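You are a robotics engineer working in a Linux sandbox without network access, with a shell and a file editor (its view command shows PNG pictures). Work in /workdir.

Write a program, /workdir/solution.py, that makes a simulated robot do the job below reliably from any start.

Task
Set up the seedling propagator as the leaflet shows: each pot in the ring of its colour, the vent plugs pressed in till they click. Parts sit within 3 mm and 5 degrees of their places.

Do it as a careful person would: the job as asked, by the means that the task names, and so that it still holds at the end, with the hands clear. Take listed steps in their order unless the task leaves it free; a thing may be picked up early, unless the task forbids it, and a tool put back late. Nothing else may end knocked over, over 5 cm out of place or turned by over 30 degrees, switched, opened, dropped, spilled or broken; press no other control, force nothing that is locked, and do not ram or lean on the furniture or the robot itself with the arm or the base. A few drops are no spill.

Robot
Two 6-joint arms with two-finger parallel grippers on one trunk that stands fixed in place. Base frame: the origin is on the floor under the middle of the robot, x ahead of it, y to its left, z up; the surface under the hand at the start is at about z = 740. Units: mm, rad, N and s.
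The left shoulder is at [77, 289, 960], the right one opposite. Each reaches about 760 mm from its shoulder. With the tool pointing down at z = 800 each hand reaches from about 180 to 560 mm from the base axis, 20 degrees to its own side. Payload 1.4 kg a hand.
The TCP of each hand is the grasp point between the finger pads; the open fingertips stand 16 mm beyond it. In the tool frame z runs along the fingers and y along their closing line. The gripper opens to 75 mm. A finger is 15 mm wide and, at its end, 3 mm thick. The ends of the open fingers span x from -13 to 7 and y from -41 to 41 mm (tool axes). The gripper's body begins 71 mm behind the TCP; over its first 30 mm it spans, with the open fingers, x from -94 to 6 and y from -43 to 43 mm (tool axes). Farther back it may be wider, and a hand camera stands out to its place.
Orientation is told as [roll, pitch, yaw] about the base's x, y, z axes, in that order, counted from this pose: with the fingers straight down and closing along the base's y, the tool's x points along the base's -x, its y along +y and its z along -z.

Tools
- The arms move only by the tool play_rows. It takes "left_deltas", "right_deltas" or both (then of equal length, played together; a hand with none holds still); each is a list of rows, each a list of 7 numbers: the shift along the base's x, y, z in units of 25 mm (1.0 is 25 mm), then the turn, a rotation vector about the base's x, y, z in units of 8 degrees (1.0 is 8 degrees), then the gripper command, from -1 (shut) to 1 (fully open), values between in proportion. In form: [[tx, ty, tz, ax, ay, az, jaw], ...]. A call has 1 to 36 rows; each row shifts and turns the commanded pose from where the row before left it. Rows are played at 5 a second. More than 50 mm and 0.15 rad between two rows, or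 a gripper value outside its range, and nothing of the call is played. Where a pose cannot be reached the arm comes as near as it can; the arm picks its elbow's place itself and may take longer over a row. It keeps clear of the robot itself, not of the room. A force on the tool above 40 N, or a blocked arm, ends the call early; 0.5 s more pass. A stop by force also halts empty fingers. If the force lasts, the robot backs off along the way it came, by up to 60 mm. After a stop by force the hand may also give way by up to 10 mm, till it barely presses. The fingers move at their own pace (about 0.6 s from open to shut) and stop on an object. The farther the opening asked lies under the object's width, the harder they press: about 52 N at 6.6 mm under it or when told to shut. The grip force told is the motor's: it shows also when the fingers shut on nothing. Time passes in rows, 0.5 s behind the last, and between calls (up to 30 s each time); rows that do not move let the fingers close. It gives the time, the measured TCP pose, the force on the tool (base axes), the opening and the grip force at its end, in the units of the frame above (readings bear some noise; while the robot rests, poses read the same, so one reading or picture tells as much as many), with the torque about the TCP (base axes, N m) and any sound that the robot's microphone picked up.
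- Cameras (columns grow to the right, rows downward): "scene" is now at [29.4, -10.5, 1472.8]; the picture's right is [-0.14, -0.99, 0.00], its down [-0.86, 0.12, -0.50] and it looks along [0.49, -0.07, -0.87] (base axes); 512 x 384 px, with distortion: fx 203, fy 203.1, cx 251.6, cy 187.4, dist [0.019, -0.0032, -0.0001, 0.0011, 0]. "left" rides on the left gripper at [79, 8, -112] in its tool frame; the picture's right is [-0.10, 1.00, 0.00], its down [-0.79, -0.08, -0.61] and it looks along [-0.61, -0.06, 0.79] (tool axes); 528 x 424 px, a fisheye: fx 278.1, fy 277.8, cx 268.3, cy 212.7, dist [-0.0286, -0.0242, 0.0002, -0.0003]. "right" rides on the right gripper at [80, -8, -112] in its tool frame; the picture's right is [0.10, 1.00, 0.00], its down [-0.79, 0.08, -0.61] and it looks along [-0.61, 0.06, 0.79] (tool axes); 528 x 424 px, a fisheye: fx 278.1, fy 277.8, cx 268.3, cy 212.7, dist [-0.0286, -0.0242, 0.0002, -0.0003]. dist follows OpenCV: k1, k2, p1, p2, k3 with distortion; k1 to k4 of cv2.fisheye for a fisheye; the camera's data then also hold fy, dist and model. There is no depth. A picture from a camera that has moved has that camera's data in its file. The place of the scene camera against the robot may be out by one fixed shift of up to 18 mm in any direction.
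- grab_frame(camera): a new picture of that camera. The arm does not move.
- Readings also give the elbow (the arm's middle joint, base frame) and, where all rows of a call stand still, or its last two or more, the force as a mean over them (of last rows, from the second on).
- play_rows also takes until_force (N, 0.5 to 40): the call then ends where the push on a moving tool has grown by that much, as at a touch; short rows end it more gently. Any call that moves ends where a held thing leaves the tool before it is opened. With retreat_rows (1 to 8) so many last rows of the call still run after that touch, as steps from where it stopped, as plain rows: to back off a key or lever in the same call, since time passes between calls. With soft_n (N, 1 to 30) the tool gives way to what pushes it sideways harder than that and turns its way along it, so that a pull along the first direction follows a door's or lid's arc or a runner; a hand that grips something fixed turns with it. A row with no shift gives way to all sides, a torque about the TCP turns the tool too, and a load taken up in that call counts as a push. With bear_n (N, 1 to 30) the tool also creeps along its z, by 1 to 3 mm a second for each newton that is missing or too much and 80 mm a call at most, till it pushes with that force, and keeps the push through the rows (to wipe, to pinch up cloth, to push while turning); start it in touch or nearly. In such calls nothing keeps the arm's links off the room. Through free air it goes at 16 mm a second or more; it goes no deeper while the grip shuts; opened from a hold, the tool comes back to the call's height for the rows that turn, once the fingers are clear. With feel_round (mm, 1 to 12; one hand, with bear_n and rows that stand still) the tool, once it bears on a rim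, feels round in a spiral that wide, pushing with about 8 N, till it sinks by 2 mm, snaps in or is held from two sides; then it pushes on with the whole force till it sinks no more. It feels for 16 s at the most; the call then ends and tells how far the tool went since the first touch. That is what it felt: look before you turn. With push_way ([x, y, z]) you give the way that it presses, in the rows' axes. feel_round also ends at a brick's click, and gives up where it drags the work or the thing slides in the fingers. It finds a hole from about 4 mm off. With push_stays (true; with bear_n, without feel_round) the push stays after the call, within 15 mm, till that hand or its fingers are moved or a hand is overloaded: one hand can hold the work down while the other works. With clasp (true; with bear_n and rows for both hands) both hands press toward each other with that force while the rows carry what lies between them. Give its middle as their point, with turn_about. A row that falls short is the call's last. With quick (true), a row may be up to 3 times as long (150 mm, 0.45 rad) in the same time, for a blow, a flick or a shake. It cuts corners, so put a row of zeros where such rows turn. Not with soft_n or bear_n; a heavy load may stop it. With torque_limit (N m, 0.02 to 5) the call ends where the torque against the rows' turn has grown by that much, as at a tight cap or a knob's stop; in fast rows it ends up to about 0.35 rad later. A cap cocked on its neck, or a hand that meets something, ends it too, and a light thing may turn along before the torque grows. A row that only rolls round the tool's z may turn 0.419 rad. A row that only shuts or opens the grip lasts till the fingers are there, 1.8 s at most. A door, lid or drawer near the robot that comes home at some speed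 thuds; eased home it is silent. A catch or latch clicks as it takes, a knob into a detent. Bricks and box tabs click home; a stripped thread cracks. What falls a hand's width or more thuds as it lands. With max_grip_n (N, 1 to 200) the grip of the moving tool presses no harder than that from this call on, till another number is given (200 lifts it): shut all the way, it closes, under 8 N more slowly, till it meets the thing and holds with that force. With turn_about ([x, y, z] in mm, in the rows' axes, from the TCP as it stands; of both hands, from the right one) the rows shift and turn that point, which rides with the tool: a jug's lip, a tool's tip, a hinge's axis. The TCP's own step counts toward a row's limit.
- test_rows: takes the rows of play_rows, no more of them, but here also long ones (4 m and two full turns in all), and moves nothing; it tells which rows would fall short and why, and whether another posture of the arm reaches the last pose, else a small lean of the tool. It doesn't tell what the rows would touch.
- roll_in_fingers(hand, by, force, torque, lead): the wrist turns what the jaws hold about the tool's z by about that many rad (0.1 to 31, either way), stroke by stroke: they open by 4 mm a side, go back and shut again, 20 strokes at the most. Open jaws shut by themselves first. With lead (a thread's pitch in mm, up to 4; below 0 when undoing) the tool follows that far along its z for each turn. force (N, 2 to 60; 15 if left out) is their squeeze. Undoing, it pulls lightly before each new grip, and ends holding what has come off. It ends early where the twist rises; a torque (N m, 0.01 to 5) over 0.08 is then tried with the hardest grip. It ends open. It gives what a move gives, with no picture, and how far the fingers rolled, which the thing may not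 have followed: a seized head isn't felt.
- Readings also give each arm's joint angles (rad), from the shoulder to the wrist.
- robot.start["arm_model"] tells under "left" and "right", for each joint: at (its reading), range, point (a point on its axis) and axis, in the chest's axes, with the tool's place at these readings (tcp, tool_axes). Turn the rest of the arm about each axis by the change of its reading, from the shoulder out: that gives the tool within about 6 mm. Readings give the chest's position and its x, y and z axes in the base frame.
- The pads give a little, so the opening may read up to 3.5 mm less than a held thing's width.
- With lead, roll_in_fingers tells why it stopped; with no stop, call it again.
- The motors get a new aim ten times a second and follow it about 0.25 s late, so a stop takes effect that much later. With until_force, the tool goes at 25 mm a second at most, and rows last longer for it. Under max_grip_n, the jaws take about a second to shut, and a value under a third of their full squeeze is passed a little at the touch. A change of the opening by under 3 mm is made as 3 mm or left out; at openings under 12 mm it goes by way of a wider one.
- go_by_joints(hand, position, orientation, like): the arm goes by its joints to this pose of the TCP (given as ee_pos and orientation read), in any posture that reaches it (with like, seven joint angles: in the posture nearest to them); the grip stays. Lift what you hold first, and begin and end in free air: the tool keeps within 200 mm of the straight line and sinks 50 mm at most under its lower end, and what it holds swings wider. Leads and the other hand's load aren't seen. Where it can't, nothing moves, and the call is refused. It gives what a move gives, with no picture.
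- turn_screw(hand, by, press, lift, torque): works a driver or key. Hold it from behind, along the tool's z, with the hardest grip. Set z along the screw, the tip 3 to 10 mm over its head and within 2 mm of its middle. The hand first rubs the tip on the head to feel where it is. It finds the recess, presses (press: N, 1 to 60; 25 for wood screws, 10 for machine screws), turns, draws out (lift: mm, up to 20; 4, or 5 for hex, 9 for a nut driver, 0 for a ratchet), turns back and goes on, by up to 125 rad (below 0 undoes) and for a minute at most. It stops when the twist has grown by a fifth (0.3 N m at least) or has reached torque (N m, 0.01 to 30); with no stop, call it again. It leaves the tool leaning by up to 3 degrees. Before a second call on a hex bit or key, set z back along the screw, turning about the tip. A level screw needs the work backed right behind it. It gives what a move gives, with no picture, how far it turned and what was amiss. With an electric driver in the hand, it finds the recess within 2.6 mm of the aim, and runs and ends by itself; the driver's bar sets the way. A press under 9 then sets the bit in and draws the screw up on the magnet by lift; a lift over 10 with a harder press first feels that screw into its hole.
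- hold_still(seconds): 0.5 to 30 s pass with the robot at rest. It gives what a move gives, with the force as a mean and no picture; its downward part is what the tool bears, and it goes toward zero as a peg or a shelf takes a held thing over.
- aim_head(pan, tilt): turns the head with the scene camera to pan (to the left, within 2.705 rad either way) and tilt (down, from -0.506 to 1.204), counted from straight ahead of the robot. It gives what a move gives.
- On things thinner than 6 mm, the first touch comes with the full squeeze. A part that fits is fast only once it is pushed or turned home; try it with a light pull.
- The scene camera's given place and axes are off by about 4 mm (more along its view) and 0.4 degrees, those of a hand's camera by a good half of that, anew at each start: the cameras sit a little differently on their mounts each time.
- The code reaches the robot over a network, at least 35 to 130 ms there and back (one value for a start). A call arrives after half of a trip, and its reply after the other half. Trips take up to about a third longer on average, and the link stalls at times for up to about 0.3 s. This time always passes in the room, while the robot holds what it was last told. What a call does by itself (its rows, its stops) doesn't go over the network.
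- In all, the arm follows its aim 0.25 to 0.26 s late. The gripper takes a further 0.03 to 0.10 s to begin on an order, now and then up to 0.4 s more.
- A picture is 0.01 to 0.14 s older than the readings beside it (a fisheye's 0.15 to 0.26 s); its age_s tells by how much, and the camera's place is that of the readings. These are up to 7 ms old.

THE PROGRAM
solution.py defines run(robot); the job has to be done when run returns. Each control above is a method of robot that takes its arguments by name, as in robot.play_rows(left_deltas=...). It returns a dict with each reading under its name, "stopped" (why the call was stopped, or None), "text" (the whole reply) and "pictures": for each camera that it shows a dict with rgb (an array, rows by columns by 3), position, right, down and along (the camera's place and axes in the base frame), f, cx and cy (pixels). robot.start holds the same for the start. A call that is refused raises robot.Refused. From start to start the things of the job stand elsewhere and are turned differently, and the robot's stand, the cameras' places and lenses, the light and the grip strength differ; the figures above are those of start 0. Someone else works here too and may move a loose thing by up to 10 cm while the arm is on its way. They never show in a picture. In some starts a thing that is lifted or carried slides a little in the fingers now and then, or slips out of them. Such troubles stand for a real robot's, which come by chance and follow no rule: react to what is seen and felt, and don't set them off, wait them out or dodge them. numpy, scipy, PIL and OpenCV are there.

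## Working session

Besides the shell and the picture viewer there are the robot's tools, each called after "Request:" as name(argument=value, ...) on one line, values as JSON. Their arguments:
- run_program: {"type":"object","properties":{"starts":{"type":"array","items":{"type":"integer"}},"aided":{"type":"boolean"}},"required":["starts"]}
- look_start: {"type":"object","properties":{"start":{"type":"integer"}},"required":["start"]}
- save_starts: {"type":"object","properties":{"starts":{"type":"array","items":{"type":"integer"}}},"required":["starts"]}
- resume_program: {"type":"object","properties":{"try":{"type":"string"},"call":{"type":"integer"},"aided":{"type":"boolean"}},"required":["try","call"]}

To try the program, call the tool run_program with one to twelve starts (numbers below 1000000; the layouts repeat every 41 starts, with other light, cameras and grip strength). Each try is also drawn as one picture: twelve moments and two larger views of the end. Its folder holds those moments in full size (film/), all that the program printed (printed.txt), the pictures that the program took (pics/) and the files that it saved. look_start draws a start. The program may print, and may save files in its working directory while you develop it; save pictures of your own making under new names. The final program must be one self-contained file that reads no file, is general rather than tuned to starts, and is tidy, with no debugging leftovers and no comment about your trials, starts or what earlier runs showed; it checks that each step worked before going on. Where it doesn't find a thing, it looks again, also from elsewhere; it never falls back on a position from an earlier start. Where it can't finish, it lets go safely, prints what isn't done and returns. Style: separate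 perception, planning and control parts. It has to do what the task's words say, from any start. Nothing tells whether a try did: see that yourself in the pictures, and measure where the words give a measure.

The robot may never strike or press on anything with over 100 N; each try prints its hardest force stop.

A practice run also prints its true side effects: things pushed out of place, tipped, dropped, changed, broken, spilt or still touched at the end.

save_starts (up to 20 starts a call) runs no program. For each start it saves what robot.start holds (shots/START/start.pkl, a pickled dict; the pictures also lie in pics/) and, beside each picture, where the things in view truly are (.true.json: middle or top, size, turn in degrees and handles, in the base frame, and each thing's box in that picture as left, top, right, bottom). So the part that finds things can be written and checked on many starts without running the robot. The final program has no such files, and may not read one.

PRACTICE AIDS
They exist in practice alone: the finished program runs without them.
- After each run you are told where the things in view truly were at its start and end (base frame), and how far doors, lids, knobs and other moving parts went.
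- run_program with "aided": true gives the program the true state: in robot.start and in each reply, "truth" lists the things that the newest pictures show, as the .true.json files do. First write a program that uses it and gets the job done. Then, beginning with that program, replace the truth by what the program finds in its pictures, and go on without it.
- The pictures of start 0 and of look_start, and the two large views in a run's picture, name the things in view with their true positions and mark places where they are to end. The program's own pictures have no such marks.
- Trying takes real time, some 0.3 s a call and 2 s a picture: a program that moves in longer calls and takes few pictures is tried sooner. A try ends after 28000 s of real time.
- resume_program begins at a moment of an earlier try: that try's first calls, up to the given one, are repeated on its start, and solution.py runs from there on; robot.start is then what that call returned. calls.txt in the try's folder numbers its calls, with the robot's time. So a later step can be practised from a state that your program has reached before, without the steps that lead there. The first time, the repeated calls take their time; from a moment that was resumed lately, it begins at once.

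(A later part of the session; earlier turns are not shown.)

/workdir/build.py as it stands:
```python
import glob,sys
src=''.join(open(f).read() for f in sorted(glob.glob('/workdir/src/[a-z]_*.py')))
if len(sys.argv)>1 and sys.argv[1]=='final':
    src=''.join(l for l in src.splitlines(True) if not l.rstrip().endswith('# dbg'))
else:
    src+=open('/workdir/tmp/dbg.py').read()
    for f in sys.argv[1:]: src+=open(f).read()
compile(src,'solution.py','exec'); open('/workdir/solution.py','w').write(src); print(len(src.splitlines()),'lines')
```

```bash
cd /workdir && export OMP_NUM_THREADS=1 OPENBLAS_NUM_THREADS=1 && cat tmp/exp_top.py && cat tmp/exp_skew.py | head -20 && cat tmp/sum.py && python build.py tmp/exp_top.py
```

```text
# practice only: lays some parts down, then makes the program forget it
_begin=Workplace.begin
def begin(self):
    _begin(self); rng=np.random.default_rng(int(abs(self.robot.start['left_ee_pos'][0])*10)); P=self.planner; S=self.scene
    by=lambda n:[t for t in S.parts if t.kind.name==n]
    laid=[]
    for thing,k in [(by('float')[0],1),(by('tube')[0],1),(by(rng.choice(['yellow','blue','orange'])+' pot')[0],1),(by('white pot')[0],1),(by('plug')[0],1),(by('plug')[0],2)]:
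        if thing.rest is not thing.kind.rests[k-1] or (k==2 and rng.random()<0.5): continue
        try:
            relief=P.relief(thing); spots=relief.free_spots(thing.kind,thing.kind.rests[k],26); start=P._ends(thing,thing.world,relief)
            moves=[P._move(thing,start,P._ends(thing,s,relief),0,Seat(None,s)) for s in make_pose(16*UP)@spots[rng.permutation(len(spots))[:150]]]
            good=[m for m in moves if m.cost<=cheapest(moves).cost+4]; m=good[0]
            if not np.isfinite(m.cost): DBG.note('cannot lay',thing.kind.name); continue
            DBG.move(thing,m); self.take(m); self.put(self.hands[m.eye],m.seat)
            if thing not in laid: laid.append(thing)
        except Mishap as e:
            DBG.note('MISHAP','laying',str(e)); self.empty_hands()
    DBG.note('LAID',*[f'{t.kind.name}{t.world[:3,3].round()}{t.world[:3,2].round(1)}' for t in laid])
    for t in laid:
        S.attach(t,None,spread(5),make_pose([*(t.world[:2,3]+rng.normal(0,20,2)),TABLE])); S.doubted.add(t); S.fallen.add(t)
Workplace.begin=begin

# practice only: lays some parts down, then makes the program forget it
_begin=Workplace.begin
def begin(self):
    _begin(self); rng=np.random.default_rng(int(abs(self.robot.start['left_ee_pos'][0])*10)); P=self.planner; S=self.scene
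    by=lambda n:[t for t in S.parts if t.kind.name==n]
    laid=[]
    for thing,k in [(by('float')[0],1),(by('tube')[0],1),(by(rng.choice(['yellow','blue','orange'])+' pot')[0],1),(by('white pot')[0],1),(by('plug')[0],1),(by('plug')[0],2)]:
        if thing.rest is not thing.kind.rests[k-1] or (k==2 and rng.random()<0.5): continue
        try:
            relief=P.relief(thing); spots=relief.free_spots(thing.kind,thing.kind.rests[k],26); start=P._ends(thing,thing.world,relief)
            moves=[P._move(thing,start,P._ends(thing,s,relief),0,Seat(None,s)) for s in make_pose(16*UP)@spots[rng.permutation(len(spots))[:150]]]
            good=[m for m in moves if m.cost<=cheapest(moves).cost+4]; m=good[0]
            if not np.isfinite(m.cost): DBG.note('cannot lay',thing.kind.name); continue
            DBG.move(thing,m); self.take(m); self.put(self.hands[m.eye],m.seat)
            if thing not in laid: laid.append(thing)
        except Mishap as e:
            DBG.note('MISHAP','laying',str(e)); self.empty_hands()
    DBG.note('LAID',*[f'{t.kind.name}{t.world[:3,3].round()}{t.world[:3,2].round(1)}' for t in laid])
    for t in laid:
# compact per-move summary of a run's dbg.txt
import sys,re,glob
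for d in [x for a in sys.argv[1:] for x in sorted(glob.glob(f'/workdir/runs/{a}*' if '_' not in a else f'/workdir/runs/{a}'))]:
    out=[]; 
    for l in open(d+'/dbg.txt'):
        w=l.split()
        if len(w)<2: continue
        t=w[0]
        if w[1]=='MOVE':
            m=re.search(r'MOVE (.*) (left|right) w (\d+) tilt (\S+) cost (\S+) from \[(.*?)\] to \[(.*?)\]',l); z=float(m[7].split()[2])
            out.append(f"\n  {float(t):4.0f} {m[1]} {m[2][0]}{m[3]}/{m[4]}({float(m[5]):.1f}){'>' if z<741 else ''}")
        elif w[1]=='down': out.append('d'+re.search(r'fault (\S+)',l)[1][:4])
        elif w[1]=='wiggled': out.append('w'+re.search(r'fault (\S+)',l)[1][:4])
        elif w[1] in('RESTART','AGAIN'): out.append(w[1])
        elif w[1]=='align': out.append('.')
        elif w[1]=='released': out.append('r'+w[-1][:4])
        elif w[1]=='pressed': out.append('P'+w[2]+('' if w[-1]=='True' else '!'))
        elif w[1]=='DONE': out.append('ok')
        elif w[1]=='SEARCH': out.append('S:'+w[2])
        elif w[1]=='relocated': out.append('reloc')
        elif w[1]=='refit' and w[-1]=='True': out.append('RF'+w[3])
        elif w[1]=='MISHAP': out.append('['+' '.join(w[2:])[:60]+']')
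        elif w[1]=='survey' and out: out.append('SURVEY')
        elif w[1]=='END': out.append('END '+t)
        elif 'Traceback' in l: out.append('TRACEBACK')
        elif w[1]=='TEXT' and 'stops so far' not in l and 'snap' not in l: out.append('T:'+l[13:90].strip())
    print(d.split('/')[-1],re.sub(r'\. (?=\.)','.',' '.join(out)))
2264 lines
```

```bash
cd /workdir && sed -n 1,340p src/c_percep.py
```

```text
# ======================================================================================================================
# Perception
# ======================================================================================================================

WOOD_CHROMA = np.array([0.13, -0.17])
# For the first six COLOURS, seen from the wood's chroma: hue (degrees), its half width, least and full strength.
HUES = [(192, 27, 0.14, 0.36), (135, 25, 0.27, 0.45), (277, 20, 0.12, 0.35), (326, 24, 0.10, 0.30),
        (339, 17, 0.20, 0.50), (4, 15, 0.18, 0.45)]
# Through the dome only these colours show, as a faint tint.
VEILED = [COLOURS.index(colour) for colour in ("blue", "yellow", "orange", "coral")]
TINTS = np.array([[np.cos(hue * DEG), np.sin(hue * DEG)] for hue, *_ in HUES]) / 0.14


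def spread(level=0.0, upright=0.0, tilt=0.0, yaw=0.0):
    """Standard deviations of a pose: in x and y, in z, and (in degrees) about x and y and about z."""
    return np.array([level, level, upright, tilt * DEG, tilt * DEG, yaw * DEG])


# How a part may lie off in the fingers (in the tool's axes) when they have just closed, how it may slide there, and
# how it may turn there when it catches on something.
IN_HAND = np.array([0.8, 0.5, 0.8, 0.6 * DEG, 1.5 * DEG, 0.6 * DEG])
SLIDING = np.array([0.7, 0.1, 0.7, 0.2 * DEG, 1.2 * DEG, 0.2 * DEG])
TURNING = np.array([0, 0, 0, 0, 3 * DEG, 0])


class View:
    """A picture of a hand's fisheye camera, with one map for each colour that the parts have."""

    def __init__(self, picture, camera):
        self.rgb = picture["rgb"].astype(np.float32)
        self.size = np.array(self.rgb.shape[1::-1])
        self.focal = np.array([picture["f"], picture["fy"]])
        self.middle = np.array([picture["cx"], picture["cy"]])
        self.dist = np.r_[1, picture["dist"]]
        self.field = self.shows(np.indices(self.size).T)
        self.chroma, light = self._against_wood(camera)
        self.maps = self._colour_maps(self.chroma, light)

    def pixels(self, local):
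        """The pixels of points given in the camera's own frame."""
        radius = np.hypot(local[..., 0], local[..., 1]) + 1e-9
        angle = np.minimum(np.arctan2(radius, local[..., 2]), 1.4)
        bent = angle * np.polyval(self.dist[::-1], angle ** 2)
        return local[..., :2] * (bent / radius)[..., None] * self.focal + self.middle

    def shows(self, pixels):
        return ((pixels > 4) & (pixels < self.size - 5)).all(-1) & (length(pixels - self.middle) < 0.93 * self.focal[0])

    @staticmethod
    def sample(image, pixels):
        """An image's values at a two-dimensional array of pixels."""
        return cv2.remap(image, pixels.astype(np.float32), None, cv2.INTER_LINEAR, borderMode=cv2.BORDER_REPLICATE)

    def lookup(self, pixels, colours, veiled):
        """How much of its own colour each pixel has."""
        column, row = np.moveaxis(np.clip(np.rint(pixels), 0, self.size - 1).astype(int), -1, 0)
        values = self.maps[row, column, colours]
        if veiled.any():
            values = np.where(veiled, (self.chroma[row, column] * TINTS[colours * veiled]).sum(-1), values)
        return values

    def _against_wood(self, camera):
        """Chroma and brightness, counted from those of the table's wood to be rid of the camera's colour cast."""
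        logs = np.log(cv2.GaussianBlur(self.rgb, (0, 0), 0.7) + 12)
        chroma, light = logs[..., [0, 2]] - logs[..., 1:2], logs.mean(-1)
        table = np.moveaxis(np.mgrid[200:760:8, -560:480:8, TABLE:TABLE + 1], 0, -1)[:, :, 0]
        spots = self.pixels(carry(inverse(camera), table))
        tones, lights = (self.sample(image, spots)[self.shows(spots)] for image in (chroma, light))
        wood, level = WOOD_CHROMA, np.median(light)
        for reach in (0.15, 0.1, 0.07):
            alike = (length(tones - wood) < reach) & (lights > 4.1)
            if alike.sum() > 20:
                wood, level = np.median(tones[alike], 0), np.median(lights[alike])
        return chroma - wood.astype(np.float32), light - np.float32(level)

    @staticmethod
    def _colour_maps(away, light):
        hue, strength = np.arctan2(away[..., 1], away[..., 0]) / np.float32(DEG), length(away)
        maps = [ramp(strength, low, high) * ramp(np.abs((hue - middle + 180) % 360 - 180), width + 6, width - 6)
                for middle, width, low, high in HUES]
        neutral = ramp(away @ np.float32([-0.6, 0.8]), 0.03, 0.15) * ramp(length(away + WOOD_CHROMA), 0.28, 0.16)
        pale = neutral * ramp(light, -0.75, -0.45)
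        maps += [pale, 0.6 * pale + light, light / 0.6, -light / 0.6, ramp(strength, 0.15, 0.09)]
        return np.stack(maps, -1).astype(np.float32)


class HeadView(View):
    """A picture of the head's camera, which has an ordinary lens."""

    def pixels(self, local):
        flat = np.clip(local[..., :2] / np.maximum(local[..., 2:], 1), -1.7, 1.7)
        return flat * np.polyval(self.dist[2::-1], (flat ** 2).sum(-1))[..., None] * self.focal + self.middle

    def shows(self, pixels):
        return ((pixels > 1) & (pixels < self.size - 2)).all(-1)


def camera_pose(picture):
    axes = np.array([picture["right"], picture["down"], picture["along"]], float).T
    return make_pose(picture["position"], turn(turn_vector(axes)))


def find_leaflets(picture):
    """The poses of the leaflets' feet, from the paper's lower and side edges in a picture of the head's camera."""
    camera = camera_pose(picture)
    view = HeadView(picture, camera)
    paper = cv2.GaussianBlur(np.clip(view.maps[..., COLOURS.index("white")], 0, 1), (0, 0), 0.6)
    probes = []
    for inset in (7, -12):
        edge = [(inset, y) for y in np.linspace(-195, 195, 14)]
        edge += [(up, side * (LEAFLET_HALF - inset)) for up in np.linspace(20, 140, 7) for side in (1, -1)]
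        probes += [(up * np.sin(LEAFLET_LEAN), y, up * np.cos(LEAFLET_LEAN)) for up, y in edge]
    feet = np.moveaxis(np.mgrid[500:960:6, -700:900:8, TABLE:TABLE + 1], 0, -1).reshape(-1, 1, 3)
    yaws, scores = np.arange(-20, 21, 2) * DEG, []
    for yaw in yaws:
        values = view.sample(paper, view.pixels(carry(inverse(camera), feet + probes @ about_z(yaw).T)))
        inside, outside = np.split(values, 2, axis=1)
        scores.append((inside - outside).mean(1))
    best, found = np.max(scores, 0), []
    while best.max() > 0.42:
        k = np.argmax(best)
        found.append(make_pose(feet[k, 0], about_z(yaws[np.argmax(np.array(scores)[:, k])])))
        best[np.abs(feet[:, 0, 1] - feet[k, 0, 1]) < 2 * LEAFLET_HALF] = 0
    return found


class Frame:
    """A pose relative to a parent frame, or to the base if it has none."""

    def __init__(self, parent=None, pose=np.eye(4)):
        self.parent, self.pose = parent, pose

    @property
    def world(self):
        return self.parent.world @ self.pose if self.parent else self.pose

    def lineage(self):
        return [self] + (self.parent.lineage() if self.parent else [])

    @property
    def root(self):
        return self.lineage()[-1]

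    def move_by(self, step):
        self.pose = nudged(self.pose, step)

    def twists(self):
        """The twist in the base frame that each of the six numbers of a step gives."""
        axes = self.parent.world[:3, :3] if self.parent else np.eye(3)
        return np.block([[axes, np.cross(self.world[:3, 3], axes.T).T], [np.zeros((3, 3)), axes]])


class Thing(Frame):
    def __init__(self, kind, parent=None, pose=np.eye(4)):
        super().__init__(parent, pose)
        self.kind = kind

    @property
    def middle(self):
        return carry(self.world, self.kind.hull.centre)

    @property
    def rest(self):
        return self.kind.rest_at(self.world)

    def spread(self, level, upright=0.0, tilt=0.0, yaw=0.0):
        """Standard deviations for this thing's pose. How a round thing is turned does not matter while it stands."""
        return spread(level, upright, tilt, 0 if self.kind.is_round and not is_lying(self.world) else yaw)


class Posture(Frame):
    """The tool's pose as the joints' readings give it, with offsets for the sag that the motors do not see."""

    def __init__(self, arm, parent):
        super().__init__(parent)
        self.arm, self.joints, self.offsets = arm, np.zeros(6), np.zeros(6)

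    def read(self, joints):
        self.joints = joints
        self.pose, self._twists = self.arm.chain(joints + self.offsets)

    def move_by(self, step):
        self.offsets = self.offsets + step
        self.read(self.joints)

    def twists(self):
        return self._twists


class Belief:
    """The frames whose poses are estimated, with the covariance of their errors (a Kalman filter's state)."""

    def __init__(self):
        self.frames, self.covariance = [], np.zeros((0, 0))

    def slot(self, frame):
        return slice(6 * self.frames.index(frame), 6 * self.frames.index(frame) + 6)

    def reset(self, frame, deviations, keep=0.0):
        """Forgets the frame's error, or all but a part of it, and gives it these deviations anew."""
        if frame not in self.frames:
            self.frames.append(frame)
            self.covariance = np.pad(self.covariance, (0, 6))
        self.covariance[self.slot(frame)] *= keep
        self.covariance[:, self.slot(frame)] *= keep
        self.loosen(frame, np.maximum(deviations, spread(0.02, 0.02, 0.005, 0.005)) * np.sqrt(1 - keep ** 2))

    def loosen(self, frame, deviations, pivot=None):
        """Adds doubt to a frame's pose; it turns about its origin or about a pivot, given in its parent's frame."""
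        steps = np.diag(deviations)
        if pivot is not None:
            steps[:3] += np.cross(steps[3:].T, frame.pose[:3, 3] - pivot).T
        self.covariance[self.slot(frame), self.slot(frame)] += steps @ steps.T

    def slopes(self, frame, points, ways):
        """How points that ride on a frame shift along the given ways, for a step of each estimated frame."""
        wrenches, slopes = np.c_[ways, np.cross(points, ways)], np.zeros((len(points), len(self.covariance)))
        for link in (link for link in frame.lineage() if link in self.frames):
            slopes[:, self.slot(link)] = wrenches @ link.twists()
        return slopes

    def pin(self, frame, deviation):
        """Takes in that the frame's origin is where it is thought to be, within this deviation."""
        slopes = self.slopes(frame, np.tile(frame.world[:3, 3], (3, 1)), np.eye(3))
        shared = slopes @ self.covariance
        self.covariance -= shared.T @ np.linalg.solve(shared @ slopes.T + deviation ** 2 * np.eye(3), shared)


class Track:
    """What one picture shows of one thing: how many edge points, which part of all, and how well they match."""

    def __init__(self, thing):
        self.thing, self.count, self.seen, self.match, self.fill = thing, 0, 0.0, 0.0, 0.0

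    def choose_edges(self, view, camera, screens):
        """Picks the edge points that are neither hidden nor seen against their own colour; gives their number."""
        own, eye = self.thing.world, camera[:3, 3]
        edges = self.thing.kind.edges(carry(inverse(own), eye), 0.011)
        world = carry(own, edges[0])
        keep = view.shows(view.pixels(carry(inverse(camera), world)))
        veiled, mute = np.zeros((2, len(world)), bool)
        world += 2.5 * unit(eye - world)
        for other in screens:
            back = inverse(other.world)
            start, ends = carry(back, eye), carry(back, world)
            if other is not self.thing and keep.any() and other.kind.hull.blocks(start, ends, 2).any():
                for solid in (solid for solid in other.kind.solids if not solid.clear):
                    keep &= ~solid.blocks(start, ends, 1.0)
                if other.kind.veil:
                    veiled |= other.kind.veil.blocks(start, ends, 0)
            for backdrop in other.kind.backdrops if self.thing.kind.is_round else ():
                mute |= (edges[3] == COLOURS.index(backdrop.colour)) & backdrop.blocks(start, 2 * ends - start, 0)
        self.seen = (keep & ~veiled).sum() / max(len(keep), 1)
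        if self.thing.kind.is_flat:
            self.seen *= ramp(unit(eye - carry(own, PLATE * UP)) @ own[:3, 2], 0.15, 0.4)
        keep &= ~mute & (~veiled | np.isin(edges[3], VEILED))
        self.points, self.ways, self.outward, self.colours, self.veiled = (array[keep] for array in (*edges, veiled))
        self.count = int(keep.sum())
        return self.count

    @property
    def good(self):
        return self.count >= 10 and self.match >= 0.42

    @property
    def convincing(self):
        return self.match >= 0.6 and self.in_view > 0.5

    @property
    def absent(self):
        return self.in_view > 0.7 and self.match < 0.3

    @property
    def quality(self):
        return self.match * ramp(self.fill, 0.15, 0.6)

    @property
    def evidence(self):
        return self.count * (self.match - 0.35)

    @property
    def balance(self):
        """The number of edge points that are borne out, less that of the others."""
        return self.count * (2 * self.match - 1)

    @property
    def in_view(self):
        return np.sqrt(ramp(self.count, 8, 24 if self.thing.kind.is_round else 150) * ramp(self.seen, 0.1, 0.8))


class Fit:
    """Updates a belief from one picture, by fitting the things' outlines to the edges in it."""

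    def __init__(self, view, camera, belief, things, screens):
        self.view, self.camera, self.belief, self.screens = view, camera, belief, screens
        self.tracks = {thing: Track(thing) for thing in things}
        self.prior = np.linalg.inv(belief.covariance)
        self.normal, self.drift = self.prior, np.zeros(len(self.prior))

    def run(self):
        """Fits all things, then fits again without those that the picture does not bear out."""
        tracks = self._settle(list(self.tracks.values()), (6, 4, 3, 2), search=True)
        self._settle([track for track in tracks if track.good], (2, 1.5))
        self.belief.covariance = np.linalg.inv(self.normal)
        return self.tracks

    def _settle(self, tracks, reaches, search=False):
        for k, reach in enumerate(reaches):
            if k % 2 == 0:
                tracks = [track for track in tracks if track.choose_edges(self.view, self.camera.world, self.screens) >= 10]
            for track in tracks:
                self._find_edges(track, reach, self._best_shift(track) if search and k == 0 else 0)
            for scale in (reach, reach / 2, reach / 3):
                self._improve(tracks, scale)
        return tracks

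    def _draw(self, track):
        """The pixels of the edge points, and the normals there, which point away from the colour."""
        to_camera = inverse(self.camera.world) @ track.thing.world
        pixels, ahead, out = (self.view.pixels(carry(to_camera, track.points + 0.05 * way))
                              for way in (0, track.ways, track.outward))
        normals = unit(ahead - pixels)[:, ::-1] * [1, -1]
        track.normals = normals * np.where(((out - pixels) * normals).sum(1) < 0, -1, 1)[:, None]
        track.found = pixels
        return pixels, track.normals

    def _best_shift(self, track):
        """The shift in the picture, within the belief's doubt, at which the outline meets its colours best."""
        pixels, normals = self._draw(track)
        slopes = self._misses(track)[1][::4]
        reach = min(3.5 * np.sqrt(((slopes @ self.belief.covariance) * slopes).sum(1).max()), 40)
        if reach < 3:
            return 0
        stride = max(1, len(pixels) // 90)
        pixels, normals, *colours = (array[::stride] for array in (pixels, normals, track.colours, track.veiled))
        shifts = 2.0 * np.array(list(itertools.product(range(-int(reach / 2), int(reach / 2) + 1), repeat=2)))
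        spots = pixels + shifts[:, None]
        fall = self.view.lookup(spots - 2 * normals, *colours) - self.view.lookup(spots + 2 * normals, *colours)
```

```bash
cd /workdir && sed -n 340,680p src/c_percep.py
```

```text
        fall = self.view.lookup(spots - 2 * normals, *colours) - self.view.lookup(spots + 2 * normals, *colours)
        return shifts[np.argmax(np.clip(fall, -0.3, 0.6).mean(1) * (1 - 0.25 * (length(shifts) / reach) ** 2))]

    def _find_edges(self, track, reach, shift):
        """Searches across each edge point for the end of its colour, then for the steepest change beside that."""
        pixels, normals = self._draw(track)
        steps = np.arange(-reach - 3, reach + 3.1, 0.5)
        lines = [(pixels + shift + k * normals[:, ::-1] * [1, -1])[:, None] + steps[:, None] * normals[:, None]
                 for k in (-1, 0, 1)]
        colour = sum(self.view.lookup(line, track.colours[:, None], track.veiled[:, None]) for line in lines) / 3
        rgb = sum(self.view.sample(self.view.rgb, line) for line in lines) / 3
        fall = -6.4 * ndimage.gaussian_filter1d(colour, 1.5, order=1, mode="nearest")
        rows = np.arange(len(pixels))
        best = np.argmax((fall * np.exp(-0.5 * (steps / reach) ** 2))[:, 6:-6], 1) + 6
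        strength = ramp(fall[rows, best], 0.05, 0.3)
        contrast = unit(rgb[rows, best + 3] - rgb[rows, best - 3])
        steep = (ndimage.gaussian_filter1d(rgb, 1.2, axis=1, order=1, mode="nearest") * contrast[:, None]).sum(-1)
        for _ in range(3):
            best += np.argmax([steep[rows, best + k] for k in (-1, 0, 1)], 0) - 1
        before, peak, after = (steep[rows, best + k] for k in (-1, 0, 1))
        offset = steps[best] + 0.25 * np.clip((before - after) / np.minimum(before - 2 * peak + after, -1e-6), -1, 1)
        track.found = pixels + shift + offset[:, None] * normals
        track.weights = strength * ramp(peak, 0.7, 2.5) * (peak >= np.maximum(before, after))
        filled = np.clip(colour[:, 1:len(steps) // 2].max(1), 0, 1)
        track.fill = np.average(filled, weights=1.001 - (track.colours == COLOURS.index("light")))

    def _misses(self, track):
        """How far each edge point lies from its edge (pixels), and how that changes with the belief's frames."""
        points = carry(track.thing.world, track.points)
        moved = carry(inverse(self.camera.world), points + np.vstack([np.zeros(3), 0.01 * np.eye(3)])[:, None])
        across = ((self.view.pixels(moved) - track.found) * track.normals).sum(-1)
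        slope = (across[1:] - across[0]).T / 0.01
        return across[0], self.belief.slopes(track.thing, points, slope) - self.belief.slopes(self.camera, points, slope)

    def _improve(self, tracks, scale):
        """One robust Gauss-Newton step. The errors along one outline are alike, so many points count for less each.

        Blur makes a small part look wider or narrower than it is, so its width is not taken to tell its distance.
        """
        self.normal, pull = self.prior.copy(), self.prior @ self.drift
        for track in tracks:
            miss, slopes = self._misses(track)
            trust = track.weights / (1 + (miss / scale) ** 2) / (max(0.45, 0.4 * scale) ** 2 * (1 + track.count / 60))
            swell = trust @ slopes / (trust.sum() + 1 / (0.6 if track.thing.kind.is_round else 0.1) ** 2)
            self.normal += (slopes - swell).T @ (trust[:, None] * slopes)
            pull += (slopes - swell).T @ (trust * miss)
            track.match = (np.minimum(2 * track.weights, 1) * ramp(np.abs(miss), 1.6, 0.8)).mean()
        step = -np.linalg.solve(self.normal, pull)
        self.drift += step
        for frame in self.belief.frames:
            frame.move_by(step[self.belief.slot(frame)])


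def try_pose(shot, thing, deviations, screens):
    """Fits a stand-in for a part from a guessed pose, with the camera held fixed; gives its track."""
    belief = Belief()
    belief.reset(thing, deviations)
    return Fit(shot.view, Frame(pose=shot.camera), belief, [thing], screens).run()[thing]


class Finder:
    """Searches a stretch of the table for parts, in one picture that is laid flat at several heights."""
    CELL, LEVEL, RIM, COARSE = 3.0, 6.0, 45, 4

    def __init__(self, shot, area):
        self.shot, self.view, self.corner = shot, shot.view, np.r_[area[0], TABLE]
        nodes = (np.arange(0, (b - a) / self.CELL + 2 * self.RIM, self.COARSE) for a, b in zip(*area))
        x, y = ((cells + (self.COARSE - 1) / 2 - self.RIM) * self.CELL for cells in nodes)
        self.nodes = self.corner + np.stack(np.meshgrid(x, y, [0], indexing="ij"), -1)[:, :, 0]

    def _flat(self, level, colour):
        """How much of a colour each cell of a level plane has."""
        pixels = self.view.pixels(carry(inverse(self.shot.camera), self.nodes + self.LEVEL * level * UP))
        pixels = cv2.resize(pixels.astype(np.float32), None, fx=self.COARSE, fy=self.COARSE)
        image = np.clip(self.view.maps[..., colour], 0, 1) * self.view.field
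        return cv2.GaussianBlur(self.view.sample(image, pixels), (0, 0), 0.6)

    @staticmethod
    def _probes(kind, rest):
        """Points just inside and just outside the outline of a part that rests so, with their colours and signs."""
        standing = kind.is_round and not rest.lies
        points, _, outward, colours = kind.edges(carry(inverse(rest.pose), [-280 * standing, 0, 400]), 0.012)
        chosen = np.flatnonzero(colours != COLOURS.index("light"))
        chosen = chosen[::max(1, len(chosen) // 40)]
        inside, outside = (2.5, 6) if kind.is_round else (3, 9)
        probes = np.vstack([points[chosen] - inside * outward[chosen], points[chosen] + outside * outward[chosen]])
        return carry(rest.pose, probes), np.tile(colours[chosen], 2), np.repeat([1, -1], len(chosen)) / len(chosen)

    def guesses(self, kind, rest, count):
        """The poses, with the table's wood around them, at which the probes meet their colours best."""
        probes, colours, signs = self._probes(kind, rest)
        rows, columns = self.COARSE * np.array(self.nodes.shape[:2]) - 2 * self.RIM
        flat = functools.lru_cache(maxsize=None)(self._flat)
        yaws = np.arange(0, 360, (15 if rest.lies else 45) if kind.is_round else 8) * DEG
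        scores = np.zeros((len(yaws), rows, columns), np.float32)
        for score, yaw in zip(scores, yaws):
            cells = np.rint(probes @ about_z(yaw).T / [self.CELL, self.CELL, self.LEVEL]).astype(int)
            for (i, j, level), colour, sign in zip(cells + [self.RIM, self.RIM, 0], colours, signs):
                score += np.float32(sign) * flat(level, colour)[i:i + rows, j:j + columns]
        wood = ndimage.uniform_filter(flat(0, COLOURS.index("wood")), int(2 * (kind.hull.radius + 25) / self.CELL))
        best = scores.max(0) * (wood[self.RIM:-self.RIM, self.RIM:-self.RIM] > 0.12)
        peaks = np.argwhere((best == ndimage.maximum_filter(best, 13)) & (best > 0.2))
        peaks = sorted(peaks, key=lambda peak: -best[tuple(peak)])[:count]
        return [make_pose(self.corner + [self.CELL * i, self.CELL * j, 0], about_z(yaws[scores[:, i, j].argmax()]))
                for i, j in peaks]

    def find(self, kind, rest, screens, count=4):
        """Sightings of a kind of part that rests in a given way: how sure each is, and its pose."""
        eye, sightings = self.shot.camera[:3, 3], []
        for guess in self.guesses(kind, rest, count):
            thing = Thing(kind, pose=guess @ rest.pose)
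            track = try_pose(self.shot, thing, thing.spread(7, 10, 2, 6), screens)
            sight = thing.pose[:3, 3] - eye
            place = eye + sight * (TABLE + rest.pose[2, 3] - eye[2]) / sight[2]
            sightings.append((track.quality * track.in_view, rest.below(make_pose(place, thing.pose[:3, :3]))))
        return sightings


class Eye:
    """The frames that lead from one arm's readings to its true tool and camera, each with its own kind of error."""
    PLAY = spread(1.3, 1.2, 0.22, 0.2)
    SAG = np.array([0.008, 0.01, 0.018, 0.026, 0.028, 0.04])

    def __init__(self, arm, mount, belief):
        self.arm, self.belief, self.last_joints = arm, belief, None
        self.base = Frame()
        self.posture = Posture(arm, self.base)
        self.flange = Frame(self.posture)
        self.tool = Frame(self.flange)
        self.camera = Frame(self.tool, mount)
        self.posture.read(arm.inverse(make_pose([380, 280 * arm.sign, 900], FINGERS_DOWN)))
        for frame, deviations in ((self.base, spread(7, 5)), (self.posture, self.SAG), (self.flange, spread(7, 5)),
                                  (self.tool, self.PLAY), (self.camera, spread(2.5, 2.5, 0.2, 0.2))):
            belief.reset(frame, deviations)
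        belief.pin(self.tool, 3)

    def move_to(self, joints):
        """Takes the joints' readings at a new picture; the farther they moved, the less of the old play holds."""
        moved = 0 if self.last_joints is None else np.abs(joints - self.last_joints).sum()
        keep = 0.9 * np.exp(-moved / 0.4)
        self.posture.read(joints)
        self.tool.pose, self.last_joints = nudged(np.eye(4), keep * step_between(np.eye(4), self.tool.pose)), joints
        self.belief.reset(self.tool, self.PLAY, keep)
        self.belief.loosen(self.posture, np.full(6, 0.0015 * np.sqrt(moved)))

    def joints_for(self, tools):
        """The readings at which the true tool has one or many given poses."""
        poses = inverse(self.base.pose) @ tools @ inverse(self.flange.pose @ self.tool.pose)
        return self.arm.inverse(poses) - self.posture.offsets

    def tool_at(self, joints):
        return self.base.pose @ self.arm.forward(joints + self.posture.offsets) @ self.flange.pose @ self.tool.pose


def squeezed(thing, hold, tool):
    """The pose that a thing takes when the fingers close on it: square to their pads and midway between them."""
    own, across = thing.world, tool[:3, 1]
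    line = unit(across - own[:3, 2] * (own[:3, 2] @ across)) if thing.kind.is_round else own[:3, :3] @ hold[:3, 1]
    pivot = make_pose(carry(own @ hold, PAD_MIDDLE))
    step = np.r_[across * (across @ (tool[:3, 3] - pivot[:3, 3])), turn_between(line, across)]
    return nudged(pivot, step) @ inverse(pivot) @ own


def slid(pose, angle, way):
    """The pose, in the tool's frame, of a held part that has turned between the pads and slid some way down."""
    return make_pose(PAD_MIDDLE, about_y(angle)) @ make_pose(-PAD_MIDDLE) @ pose @ make_pose(-way * UP)


class Shot:
    """A picture with the readings that belong to it."""

    def __init__(self, eye, picture, opening, held):
        self.eye, self.joints, self.opening = eye, eye.posture.joints, opening
        self.tool, self.camera = eye.tool.world, eye.camera.world
        self.view = View(picture, self.camera)
        self.load = [(held.kind, held.pose)] if held else []

    def riders(self, tool):
        """The hand and what it holds, with the tool at a given pose."""
        return [Thing(kind, pose=tool @ pose) for kind, pose in [(hand_kind(round(self.opening)), np.eye(4)), *self.load]]


class Scene:
    """All that is known of the parts and of the hands' true poses."""
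    WHOLE_TABLE = np.array([[170, -740], [850, 580]])

    def __init__(self, parts):
        self.belief, self.parts, self.deck = Belief(), parts, Thing(make_deck())
        self.lost, self.doubted, self.fallen, self.refuted = set(parts), set(), set(), []

    @property
    def things(self):
        """The parts whose places are known."""
        return [part for part in self.parts if self.lost.isdisjoint(part.lineage())]

    def attach(self, thing, parent, deviations, world=None):
        """Ties a thing to the frame that now carries it (None for the table)."""
        world = thing.world if world is None else world
        thing.parent, thing.pose = parent, inverse(parent.world) @ world if parent else world
        self.belief.reset(thing, deviations)
        self.lost.discard(thing)
        self.doubted.discard(thing)

    def give_up(self, thing):
        """Notes that a close look did not find a thing where it was thought to be."""
        self.lost.add(thing)
        self.refuted.append((thing.kind, thing.world[:2, 3]))

    def screens(self, shot, subject, tool=None):
        """What may hide a subject in a shot, or would if the shot were taken with the tool at another pose."""
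        standing = [thing for thing in self.things if thing is not subject and shot.eye.tool not in thing.lineage()]
        riders = shot.riders(shot.tool if tool is None else tool)
        return [self.deck, *standing, *(riders[:1] if subject.parent is shot.eye.tool else riders)]

    def would_see(self, shot, tool, thing):
        """Which part of a thing's edges a shot would show if it were taken with the tool at another pose."""
        track = Track(thing)
        track.choose_edges(shot.view, tool @ shot.eye.camera.pose, self.screens(shot, thing, tool))
        return track.seen

    def calibrate(self, shot):
        """Finds how the camera sits on the hand, from the outline of the open fingers."""
        fingers = Thing(OpenFingers(shot.opening), shot.eye.tool)
        Fit(shot.view, shot.eye.camera, self.belief, [fingers], []).run()

    def observe(self, shot):
        """Updates the poses from a shot and notes the things that it misses; gives the track of each thing."""
        shot.eye.move_to(shot.joints)
        things = self.things
        for thing in things:
            self.belief.loosen(thing, thing.spread(0.2, yaw=0.05) * (0.4 if thing.parent else 1))
        hand = Thing(hand_kind(round(shot.opening)), shot.eye.tool)
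        tracks = Fit(shot.view, shot.eye.camera, self.belief, things, [*things, hand, self.deck]).run()
        shot.tool, shot.camera = shot.eye.tool.world, shot.eye.camera.world
        self.doubted |= {thing for thing in things if tracks[thing].absent}
        self.doubted -= {thing for thing in things if tracks[thing].good and tracks[thing].in_view > 0.5}
        return tracks

    def _try_poses(self, thing, shot, parent, poses, deviations):
        """The tracks of a thing fitted from its present pose and from others, given in a parent's frame."""
        frame, screens = Frame(pose=parent.world) if parent else Frame(), self.screens(shot, thing)
        return [try_pose(shot, Thing(thing.kind, frame, pose), deviations, screens)
                for pose in [inverse(frame.pose) @ thing.world, *poses]]

    def refit(self, thing, shot, parent, poses, deviations, least_count=10, least_match=0.42):
        """Tries other poses for a thing, and takes one that the shot bears out much better."""
        tracks = self._try_poses(thing, shot, parent, poses, deviations)
        best = max(tracks, key=lambda track: track.evidence)
        better = best.match > least_match and best.count >= least_count
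        better &= best.evidence > 1.15 * max(tracks[0].evidence, 0) + 2
        DBG.note("   refit", *[f"{t.count}/{t.match:.2f}/t{lean(t.thing.world) / DEG:.0f}" for t in (tracks[0], best)], better)  # dbg
        if better:
            self.attach(thing, parent, deviations, best.thing.world)
        return better

    def reconsider(self, thing, shot):
        """Tests from close by whether a fallen part rests otherwise than it seemed to from afar, and corrects that."""
        if thing not in self.fallen or thing.parent or not thing.kind.is_round:
            return False
        axis, kind = thing.world[:3, 2], thing.kind
        poses = [make_pose(TABLE * UP, about_z(np.arctan2(axis[1], axis[0]) + yaw * DEG)) @ rest.pose
                 for rest in kind.rests for yaw in range(0, 360, 30 if rest.lies else 360)]
        poses = [shifted(pose, (thing.middle - carry(pose, kind.hull.centre)) * [1, 1, 0]) for pose in poses]
        tracks = self._try_poses(thing, shot, None, poses, spread(3, 0.5, 0, 8))
        best = max(tracks, key=lambda track: track.balance)
        found = best.thing
        better = best.match > 0.7 and best.count > 20 and best.balance > tracks[0].balance + 4
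        better &= found.world[:3, 2] @ axis < 0.9
        DBG.note("   refit", *[f"{t.count}/{t.match:.2f}/t{lean(t.thing.world) / DEG:.0f}" for t in (tracks[0], best)], better)  # dbg
        if better:
            self.attach(thing, None, found.spread(3, yaw=3), found.rest.below(found.world))
        return better

    def is_taken(self, kind, pose):
        """Whether a known thing already stands where this one is thought to be."""
        middle = carry(pose, kind.hull.centre)
        return any(other.kind.hull.distance(carry(inverse(other.world), middle)) < 6 for other in self.things)

    def support(self, thing, pose, shots):
        """How well all shots together bear out a small part near this pose, and the pose that they agree on."""
        guess, belief, sure, total = Thing(thing.kind, pose=pose), Belief(), 0, 0.4
        belief.reset(guess, guess.spread(6, yaw=4))
        for shot in sorted(shots, key=lambda shot: length(shot.camera[:3, 3] - pose[:3, 3])):
            belief.loosen(guess, spread(1.2, 0.5))
            track = Fit(shot.view, Frame(pose=shot.camera), belief, [guess], self.screens(shot, thing)).run()[guess]
            sure, total = sure + track.quality * track.in_view ** 2, total + track.in_view ** 2
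        return sure / total, make_pose([*guess.pose[:2, 3], pose[2, 3]], guess.pose[:3, :3])

    def locate(self, thing, finders, least=0.5):
        """Looks for a lost thing all over the finders' shots, and enters it if it is there.

        A thing that was seen before may lie on its side now, and one that has fallen may even stand on its head.
        """
        kind = thing.kind
        rests = kind.rests[:3 if thing in self.fallen else 2 if thing in self.belief.frames else 1]
        sightings = [sighting for rest in rests for sighting in self._sightings(thing, rest, finders)]
        sightings = [(quality - 0.2 * any(other is kind and length(place - pose[:2, 3]) < 25 for other, place in self.refuted),
                      pose) for quality, pose in sightings]
        DBG.note("   sightings", *[f"{q:.2f}/{p[:2, 3].round()}t{lean(p) / DEG:.0f}" for q, p in sightings])  # dbg
        quality, pose = max(sightings, key=lambda sighting: sighting[0], default=(0, None))
        if quality > least:
            if kind.name == "tray" and pose[:3, 0] @ thing.world[:3, 0] < 0:
                pose = pose @ kind.turns[1]
            self.attach(thing, None, Thing(kind, pose=pose).spread(6 if kind.is_round else 25, yaw=4), pose)
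            if is_lying(pose):
                self.fallen.add(thing)
        return quality > least

    def _sightings(self, thing, rest, finders):
        kind, sightings = thing.kind, []
        found = [s for finder in finders for s in finder.find(kind, rest, self.screens(finder.shot, thing))]
        for quality, pose in sorted(found, key=lambda sighting: -sighting[0]):
            is_new = all(length(pose[:2, 3] - other[:2, 3]) > 14 for _, other in sightings)
            if quality > 0.5 and is_new and not self.is_taken(kind, pose):
                sightings.append((quality, pose))
        if kind.is_round:
            return [self.support(thing, pose, [finder.shot for finder in finders]) for _, pose in sightings[:7]]
        return sightings

    def relocate(self, thing, shots):
        """Looks for a thing around its last place; tells whether it was found."""
        area = np.clip(thing.world[:2, 3] + [[-170], [170]], *self.WHOLE_TABLE)
        self.lost.add(thing)
        found = self.locate(thing, [Finder(shot, area) for shot in shots])
        self.lost.discard(thing)
        if found:
            self.observe(shots[-1])
        return found

    def survey(self, shots, least):
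        """Finds the large parts first: they show how the arms sag, which sharpens the search for the small ones."""
        for large in (True, False):
            finders = [Finder(shot, self.WHOLE_TABLE) for shot in shots]
            for thing in (part for part in self.parts if part in self.lost and part.kind.is_round != large):
                if self.locate(thing, finders, least) and large:
                    for shot in sorted(shots, key=lambda shot: length(shot.camera[:3, 3] - thing.pose[:3, 3])):
                        self.observe(shot)
                    finders = [Finder(shot, self.WHOLE_TABLE) for shot in shots]
            for shot in shots:
                self.observe(shot)
```

Request:
run_program(starts=[3,10,16,12], aided=true)

```text
start 3: the program ran to its end; ended at 3314 s after 1769 calls; force stops 0; side effects: none; picture: runs/032_start3/film.png
truly, at the start (base frame, mm): green water tray middle [369.0, 18.0, 757.0], turned 99.0 degrees; grey pot rack middle [487.0, -209.0, 762.0], turned 9.0 degrees; clear dome middle [481.0, 266.0, 790.0], turned -12.0 degrees; orange seedling pot middle [218.0, -24.0, 774.0], turned -53.0 degrees; white seedling pot middle [539.0, 108.0, 773.0], turned 93.0 degrees; blue seedling pot middle [349.0, -322.0, 774.0], turned -42.0 degrees; yellow seedling pot middle [508.0, -322.0, 773.0], turned 95.0 degrees; black gauge tube middle [303.0, 191.0, 762.0], turned 166.0 degrees; orange float middle [224.0, 143.0, 773.0], turned 108.0 degrees; red vent plug middle [314.0, 271.0, 750.0], turned 133.0 degrees; red vent plug middle [267.0, 379.0, 750.0], turned -50.0 degrees; sealed seedling dish middle [295.0, 470.0, 748.0], turned 90.0 degrees; moss brick middle [415.0, 470.0, 748.0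], turned -2.0 degrees
truly, at the end (base frame, mm): green water tray middle [369.0, 16.0, 757.0], turned 100.0 degrees; grey pot rack middle [368.0, 16.0, 766.0], turned -81.0 degrees; clear dome middle [370.0, 15.0, 816.0], turned -80.0 degrees; orange seedling pot middle [334.0, 68.0, 778.0], turned -25.0 degrees; white seedling pot middle [352.0, -44.0, 777.0], turned 60.0 degrees; blue seedling pot middle [385.0, 73.0, 778.0], turned 43.0 degrees; yellow seedling pot middle [404.0, -35.0, 777.0], turned 135.0 degrees; black gauge tube middle [369.0, 16.0, 766.0], turned -171.0 degrees; orange float middle [369.0, 15.0, 781.0], turned 141.0 degrees; red vent plug middle [380.0, -39.0, 848.0], turned 163.0 degrees; red vent plug middle [371.0, 170.0, 754.0], turned -153.0 degrees; sealed seedling dish middle [295.0, 470.0, 748.0], turned 90.0 degrees; white seedling box right front ear middle [267.0, 563.0, 741.0], turned to -0.0 degrees (shut 90.0, open 0.0); moss brick middle [415.0, 470.0, 748.0], turned -2.0 degrees; white seedling box right side middle [356.0, 563.0, 741.0], turned to 0.0 degrees (shut 90.0, open 0.0); white seedling box inner wall middle [222.0, 670.0, 741.0], turned to 0.0 degrees (shut 90.0, open 0.0)
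truly, parts that move: white seedling box right front ear turns from 90 (shut) to 0 (open) degrees: -0 at the start, -0 to -0 on the way, -0 at the end; white seedling box right side turns from 90 (shut) to 0 (open) degrees: 0 at the start, 0 to 0 on the way, 0 at the end; white seedling box inner wall turns from 90 (shut) to 0 (open) degrees: 0 at the start, 0 to 0 on the way, 0 at the end; white seedling box right back ear turns from 90 (shut) to 0 (open) degrees: 0 at the start, 0 to 0 on the way, 0 at the end; white seedling box right lid wing turns from 90 (shut) to 0 (open) degrees: 0 at the start, 0 to 0 on the way, 0 at the end; white seedling box wall top turns from 90 (shut) to 0 (open) degrees: -0 at the start, -0 to -0 on the way, -0 at the end
Trying again: the left arm was stopped (the held thing left the tool).
Trying again: the right arm was stopped (the held thing left the tool).
Trying again: the plug is not where it was.
Trying again: the plug does not go in.
Trying again: the fingers missed the plug.
Trying again: the plug is not where it was.
Trying again: the plug is not where it was.
Trying again: the plug is not where it was.
Trying again: the fingers missed the plug.
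Trying again: the plug is not where it was.
Trying again: the plug is not where it was.
Trying again: the plug is not where it was.
Trying again: the plug is not where it was.
Trying again: the plug does not go in.
Trying again: the plug is not where it was.
Trying again: the plug is not where it was.
Trying again: the plug does not show in the hand.
Trying again: the plug rests otherwise than it seemed to.
Trying again: the plug rests otherwise than it seemed to.
Trying again: the plug does not go in.
Trying again: the plug does not show in the hand.
Trying again: the plug is not where it was.
Stopped: the plug could not be fitted. Not in place: plug.

start 10: the program ran to its end; ended at 1544 s after 818 calls; force stops 0; side effects: none; picture: runs/032_start10/film.png
truly, at the start (base frame, mm): green water tray middle [493.0, -34.0, 757.0], turned 79.0 degrees; grey pot rack middle [453.0, -261.0, 762.0], turned 98.0 degrees; clear dome middle [438.0, 306.0, 790.0], turned 139.0 degrees; orange seedling pot middle [248.0, -41.0, 774.0], turned 44.0 degrees; white seedling pot middle [284.0, -169.0, 773.0], turned 90.0 degrees; blue seedling pot middle [218.0, -205.0, 774.0], turned 35.0 degrees; yellow seedling pot middle [329.0, -102.0, 773.0], turned -173.0 degrees; black gauge tube middle [403.0, 130.0, 762.0], turned 61.0 degrees; orange float middle [343.0, 136.0, 773.0], turned 115.0 degrees; red vent plug middle [207.0, 120.0, 750.0], turned -111.0 degrees; red vent plug middle [239.0, 283.0, 750.0], turned 167.0 degrees; sealed seedling dish middle [295.0, 470.0, 748.0], turned 90.0 degrees; moss brick middle [415.0, 470.0, 748.0], turned -2.0 degrees; propagator leaflet middle [746.0, 10.0, 873.0], turned -90.0 degrees
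truly, at the end (base frame, mm): green water tray middle [492.0, -34.0, 757.0], turned 79.0 degrees; grey pot rack middle [492.0, -34.0, 766.0], turned 79.0 degrees; clear dome middle [493.0, -34.0, 816.0], turned 79.0 degrees; orange seedling pot middle [509.0, -93.0, 778.0], turned -45.0 degrees; white seedling pot middle [530.0, 15.0, 777.0], turned 24.0 degrees; blue seedling pot middle [453.0, -83.0, 778.0], turned -67.0 degrees; yellow seedling pot middle [476.0, 26.0, 777.0], turned -154.0 degrees; black gauge tube middle [491.0, -34.0, 766.0], turned 19.0 degrees; orange float middle [491.0, -33.0, 781.0], turned -176.0 degrees; red vent plug middle [482.0, -88.0, 848.0], turned -103.0 degrees; red vent plug middle [503.0, 20.0, 848.0], turned -85.0 degrees; sealed seedling dish middle [295.0, 470.0, 748.0], turned 90.0 degrees; white seedling box right front ear middle [267.0, 563.0, 741.0], turned to -0.0 degrees (shut 90.0, open 0.0); moss brick middle [415.0, 470.0, 748.0], turned -2.0 degrees; white seedling box right side middle [356.0, 563.0, 741.0], turned to 0.0 degrees (shut 90.0, open 0.0); white seedling box inner wall middle [221.0, 670.0, 741.0], turned to 0.0 degrees (shut 90.0, open 0.0)
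truly, parts that move: white seedling box right front ear turns from 90 (shut) to 0 (open) degrees: -0 at the start, -0 to -0 on the way, -0 at the end; white seedling box right side turns from 90 (shut) to 0 (open) degrees: 0 at the start, 0 to 0 on the way, 0 at the end; white seedling box inner wall turns from 90 (shut) to 0 (open) degrees: 0 at the start, 0 to 0 on the way, 0 at the end; white seedling box right back ear turns from 90 (shut) to 0 (open) degrees: 0 at the start, 0 to 0 on the way, 0 at the end; white seedling box right lid wing turns from 90 (shut) to 0 (open) degrees: 0 at the start, 0 to 0 on the way, 0 at the end
Trying again: the tube rests otherwise than it seemed to.
Trying again: the tube rests otherwise than it seemed to.
The propagator is set up.

start 16: the program ran to its end; ended at 1610 s after 831 calls; force stops 0; side effects: none; picture: runs/032_start16/film.png
truly, at the start (base frame, mm): green water tray middle [401.0, -156.0, 757.0], turned -90.0 degrees; grey pot rack middle [575.0, -302.0, 762.0], turned -177.0 degrees; clear dome middle [570.0, 215.0, 790.0], turned 88.0 degrees; orange seedling pot middle [481.0, -417.0, 774.0], turned 73.0 degrees; white seedling pot middle [335.0, -341.0, 773.0], turned 109.0 degrees; blue seedling pot middle [284.0, -217.0, 774.0], turned 78.0 degrees; yellow seedling pot middle [583.0, -86.0, 773.0], turned -159.0 degrees; black gauge tube middle [262.0, -117.0, 762.0], turned -44.0 degrees; orange float middle [334.0, 68.0, 773.0], turned 117.0 degrees; red vent plug middle [259.0, 184.0, 750.0], turned 111.0 degrees; red vent plug middle [419.0, 71.0, 750.0], turned -36.0 degrees; sealed seedling dish middle [345.0, 370.0, 748.0], turned 90.0 degrees; moss brick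 middle [465.0, 370.0, 748.0], turned -2.0 degrees; white seedling box right front ear middle [317.0, 463.0, 741.0], turned to -0.0 degrees (shut 90.0, open 0.0); white seedling box right side middle [406.0, 463.0, 741.0], turned to 0.0 degrees (shut 90.0, open 0.0); white seedling box right back ear middle [493.0, 463.0, 741.0], turned to 0.0 degrees (shut 90.0, open 0.0)
truly, at the end (base frame, mm): green water tray middle [397.0, -155.0, 757.0], turned -90.0 degrees; grey pot rack middle [397.0, -156.0, 766.0], turned -90.0 degrees; clear dome middle [397.0, -156.0, 816.0], turned -90.0 degrees; orange seedling pot middle [369.0, -101.0, 778.0], turned 117.0 degrees; white seedling pot middle [371.0, -212.0, 777.0], turned -131.0 degrees; blue seedling pot middle [425.0, -101.0, 778.0], turned -19.0 degrees; yellow seedling pot middle [424.0, -213.0, 777.0], turned -160.0 degrees; black gauge tube middle [397.0, -157.0, 766.0], turned -155.0 degrees; orange float middle [398.0, -157.0, 781.0], turned 76.0 degrees; red vent plug middle [397.0, -211.0, 848.0], turned 35.0 degrees; red vent plug middle [398.0, -101.0, 848.0], turned -4.0 degrees; white seedling box right front ear middle [317.0, 463.0, 741.0], turned to -0.0 degrees (shut 90.0, open 0.0); sealed seedling dish middle [345.0, 370.0, 748.0], turned 90.0 degrees; white seedling box inner wall middle [272.0, 570.0, 741.0], turned to 0.0 degrees (shut 90.0, open 0.0); white seedling box wall top middle [295.0, 570.0, 741.0], turned to -0.0 degrees (shut 90.0, open 0.0); white seedling box front wall middle [319.0, 570.0, 741.0], turned to -0.0 degrees (shut 90.0, open 0.0)
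truly, parts that move: white seedling box right front ear turns from 90 (shut) to 0 (open) degrees: -0 at the start, -0 to -0 on the way, -0 at the end; white seedling box right side turns from 90 (shut) to 0 (open) degrees: 0 at the start, 0 to 0 on the way, 0 at the end; white seedling box right back ear turns from 90 (shut) to 0 (open) degrees: 0 at the start, 0 to 0 on the way, 0 at the end; white seedling box inner wall turns from 90 (shut) to 0 (open) degrees: 0 at the start, 0 to 0 on the way, 0 at the end; white seedling box wall top turns from 90 (shut) to 0 (open) degrees: -0 at the start, -0 to -0 on the way, -0 at the end; white seedling box front wall turns from 90 (shut) to 0 (open) degrees: -0 at the start, -0 to -0 on the way, -0 at the end; white seedling box right lid wing turns from 90 (shut) to 0 (open) degrees: 0 at the start, 0 to 0 on the way, 0 at the end
Trying again: the tube rests otherwise than it seemed to.
Trying again: the plug rests otherwise than it seemed to.
The propagator is set up.

start 12: the program ran to its end; ended at 1414 s after 729 calls; force stops 0; side effects: none; picture: runs/032_start12/film.png
truly, at the start (base frame, mm): green water tray middle [407.0, -199.0, 757.0], turned -105.0 degrees; grey pot rack middle [419.0, -578.0, 762.0], turned -113.0 degrees; clear dome middle [468.0, 84.0, 790.0], turned 107.0 degrees; orange seedling pot middle [359.0, -382.0, 774.0], turned -44.0 degrees; white seedling pot middle [245.0, -58.0, 773.0], turned 175.0 degrees; blue seedling pot middle [286.0, -361.0, 774.0], turned 3.0 degrees; yellow seedling pot middle [669.0, -478.0, 773.0], turned -84.0 degrees; black gauge tube middle [323.0, 162.0, 762.0], turned -37.0 degrees; orange float middle [347.0, 43.0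, 773.0], turned 85.0 degrees; red vent plug middle [542.0, -78.0, 750.0], turned 37.0 degrees; red vent plug middle [268.0, -116.0, 750.0], turned -165.0 degrees; sealed seedling dish middle [345.0, 270.0, 748.0], turned 90.0 degrees; moss brick middle [465.0, 270.0, 748.0], turned -2.0 degrees; white seedling box right front ear middle [317.0, 363.0, 741.0], turned to -0.0 degrees (shut 90.0, open 0.0); white seedling box right side middle [406.0, 363.0, 741.0], turned to 0.0 degrees (shut 90.0, open 0.0)
truly, at the end (base frame, mm): green water tray middle [407.0, -199.0, 757.0], turned -105.0 degrees; grey pot rack middle [408.0, -200.0, 766.0], turned -105.0 degrees; clear dome middle [408.0, -198.0, 816.0], turned 75.0 degrees; orange seedling pot middle [396.0, -139.0, 778.0], turned -38.0 degrees; white seedling pot middle [369.0, -246.0, 777.0], turned -123.0 degrees; blue seedling pot middle [448.0, -152.0, 778.0], turned 78.0 degrees; yellow seedling pot middle [418.0, -259.0, 777.0], turned -130.0 degrees; black gauge tube middle [408.0, -199.0, 766.0], turned -103.0 degrees; orange float middle [409.0, -199.0, 781.0], turned 102.0 degrees; red vent plug middle [393.0, -252.0, 848.0], turned 169.0 degrees; red vent plug middle [422.0, -145.0, 848.0], turned 151.0 degrees; white seedling box inner wall middle [272.0, 470.0, 741.0], turned to 0.0 degrees (shut 90.0, open 0.0); white seedling box wall top middle [295.0, 470.0, 741.0], turned to -0.0 degrees (shut 90.0, open 0.0); white seedling box front wall middle [319.0, 470.0, 741.0], turned to -0.0 degrees (shut 90.0, open 0.0); white seedling box right front ear middle [317.0, 363.0, 741.0], turned to -0.0 degrees (shut 90.0, open 0.0); white seedling box left front ear middle [317.0, 577.0, 741.0],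 turned to -0.0 degrees (shut 90.0, open 0.0)
truly, parts that move: white seedling box right front ear turns from 90 (shut) to 0 (open) degrees: -0 at the start, -0 to -0 on the way, -0 at the end; white seedling box right side turns from 90 (shut) to 0 (open) degrees: 0 at the start, 0 to 0 on the way, 0 at the end; white seedling box inner wall turns from 90 (shut) to 0 (open) degrees: 0 at the start, 0 to 0 on the way, 0 at the end; white seedling box wall top turns from 90 (shut) to 0 (open) degrees: -0 at the start, -0 to -0 on the way, -0 at the end; white seedling box front wall turns from 90 (shut) to 0 (open) degrees: -0 at the start, -0 to -0 on the way, -0 at the end; white seedling box left front ear turns from 90 (shut) to 0 (open) degrees: -0 at the start, -0 to -0 on the way, -0 at the end; white seedling box right back ear turns from 90 (shut) to 0 (open) degrees: 0 at the start, 0 to 0 on the way, 0 at the end; white seedling box back wall turns from 90 (shut) to 0 (open) degrees: -0 at the start, -0 to -0 on the way, -0 at the end
Trying again: the plug rests otherwise than it seemed to.
The propagator is set up.
```

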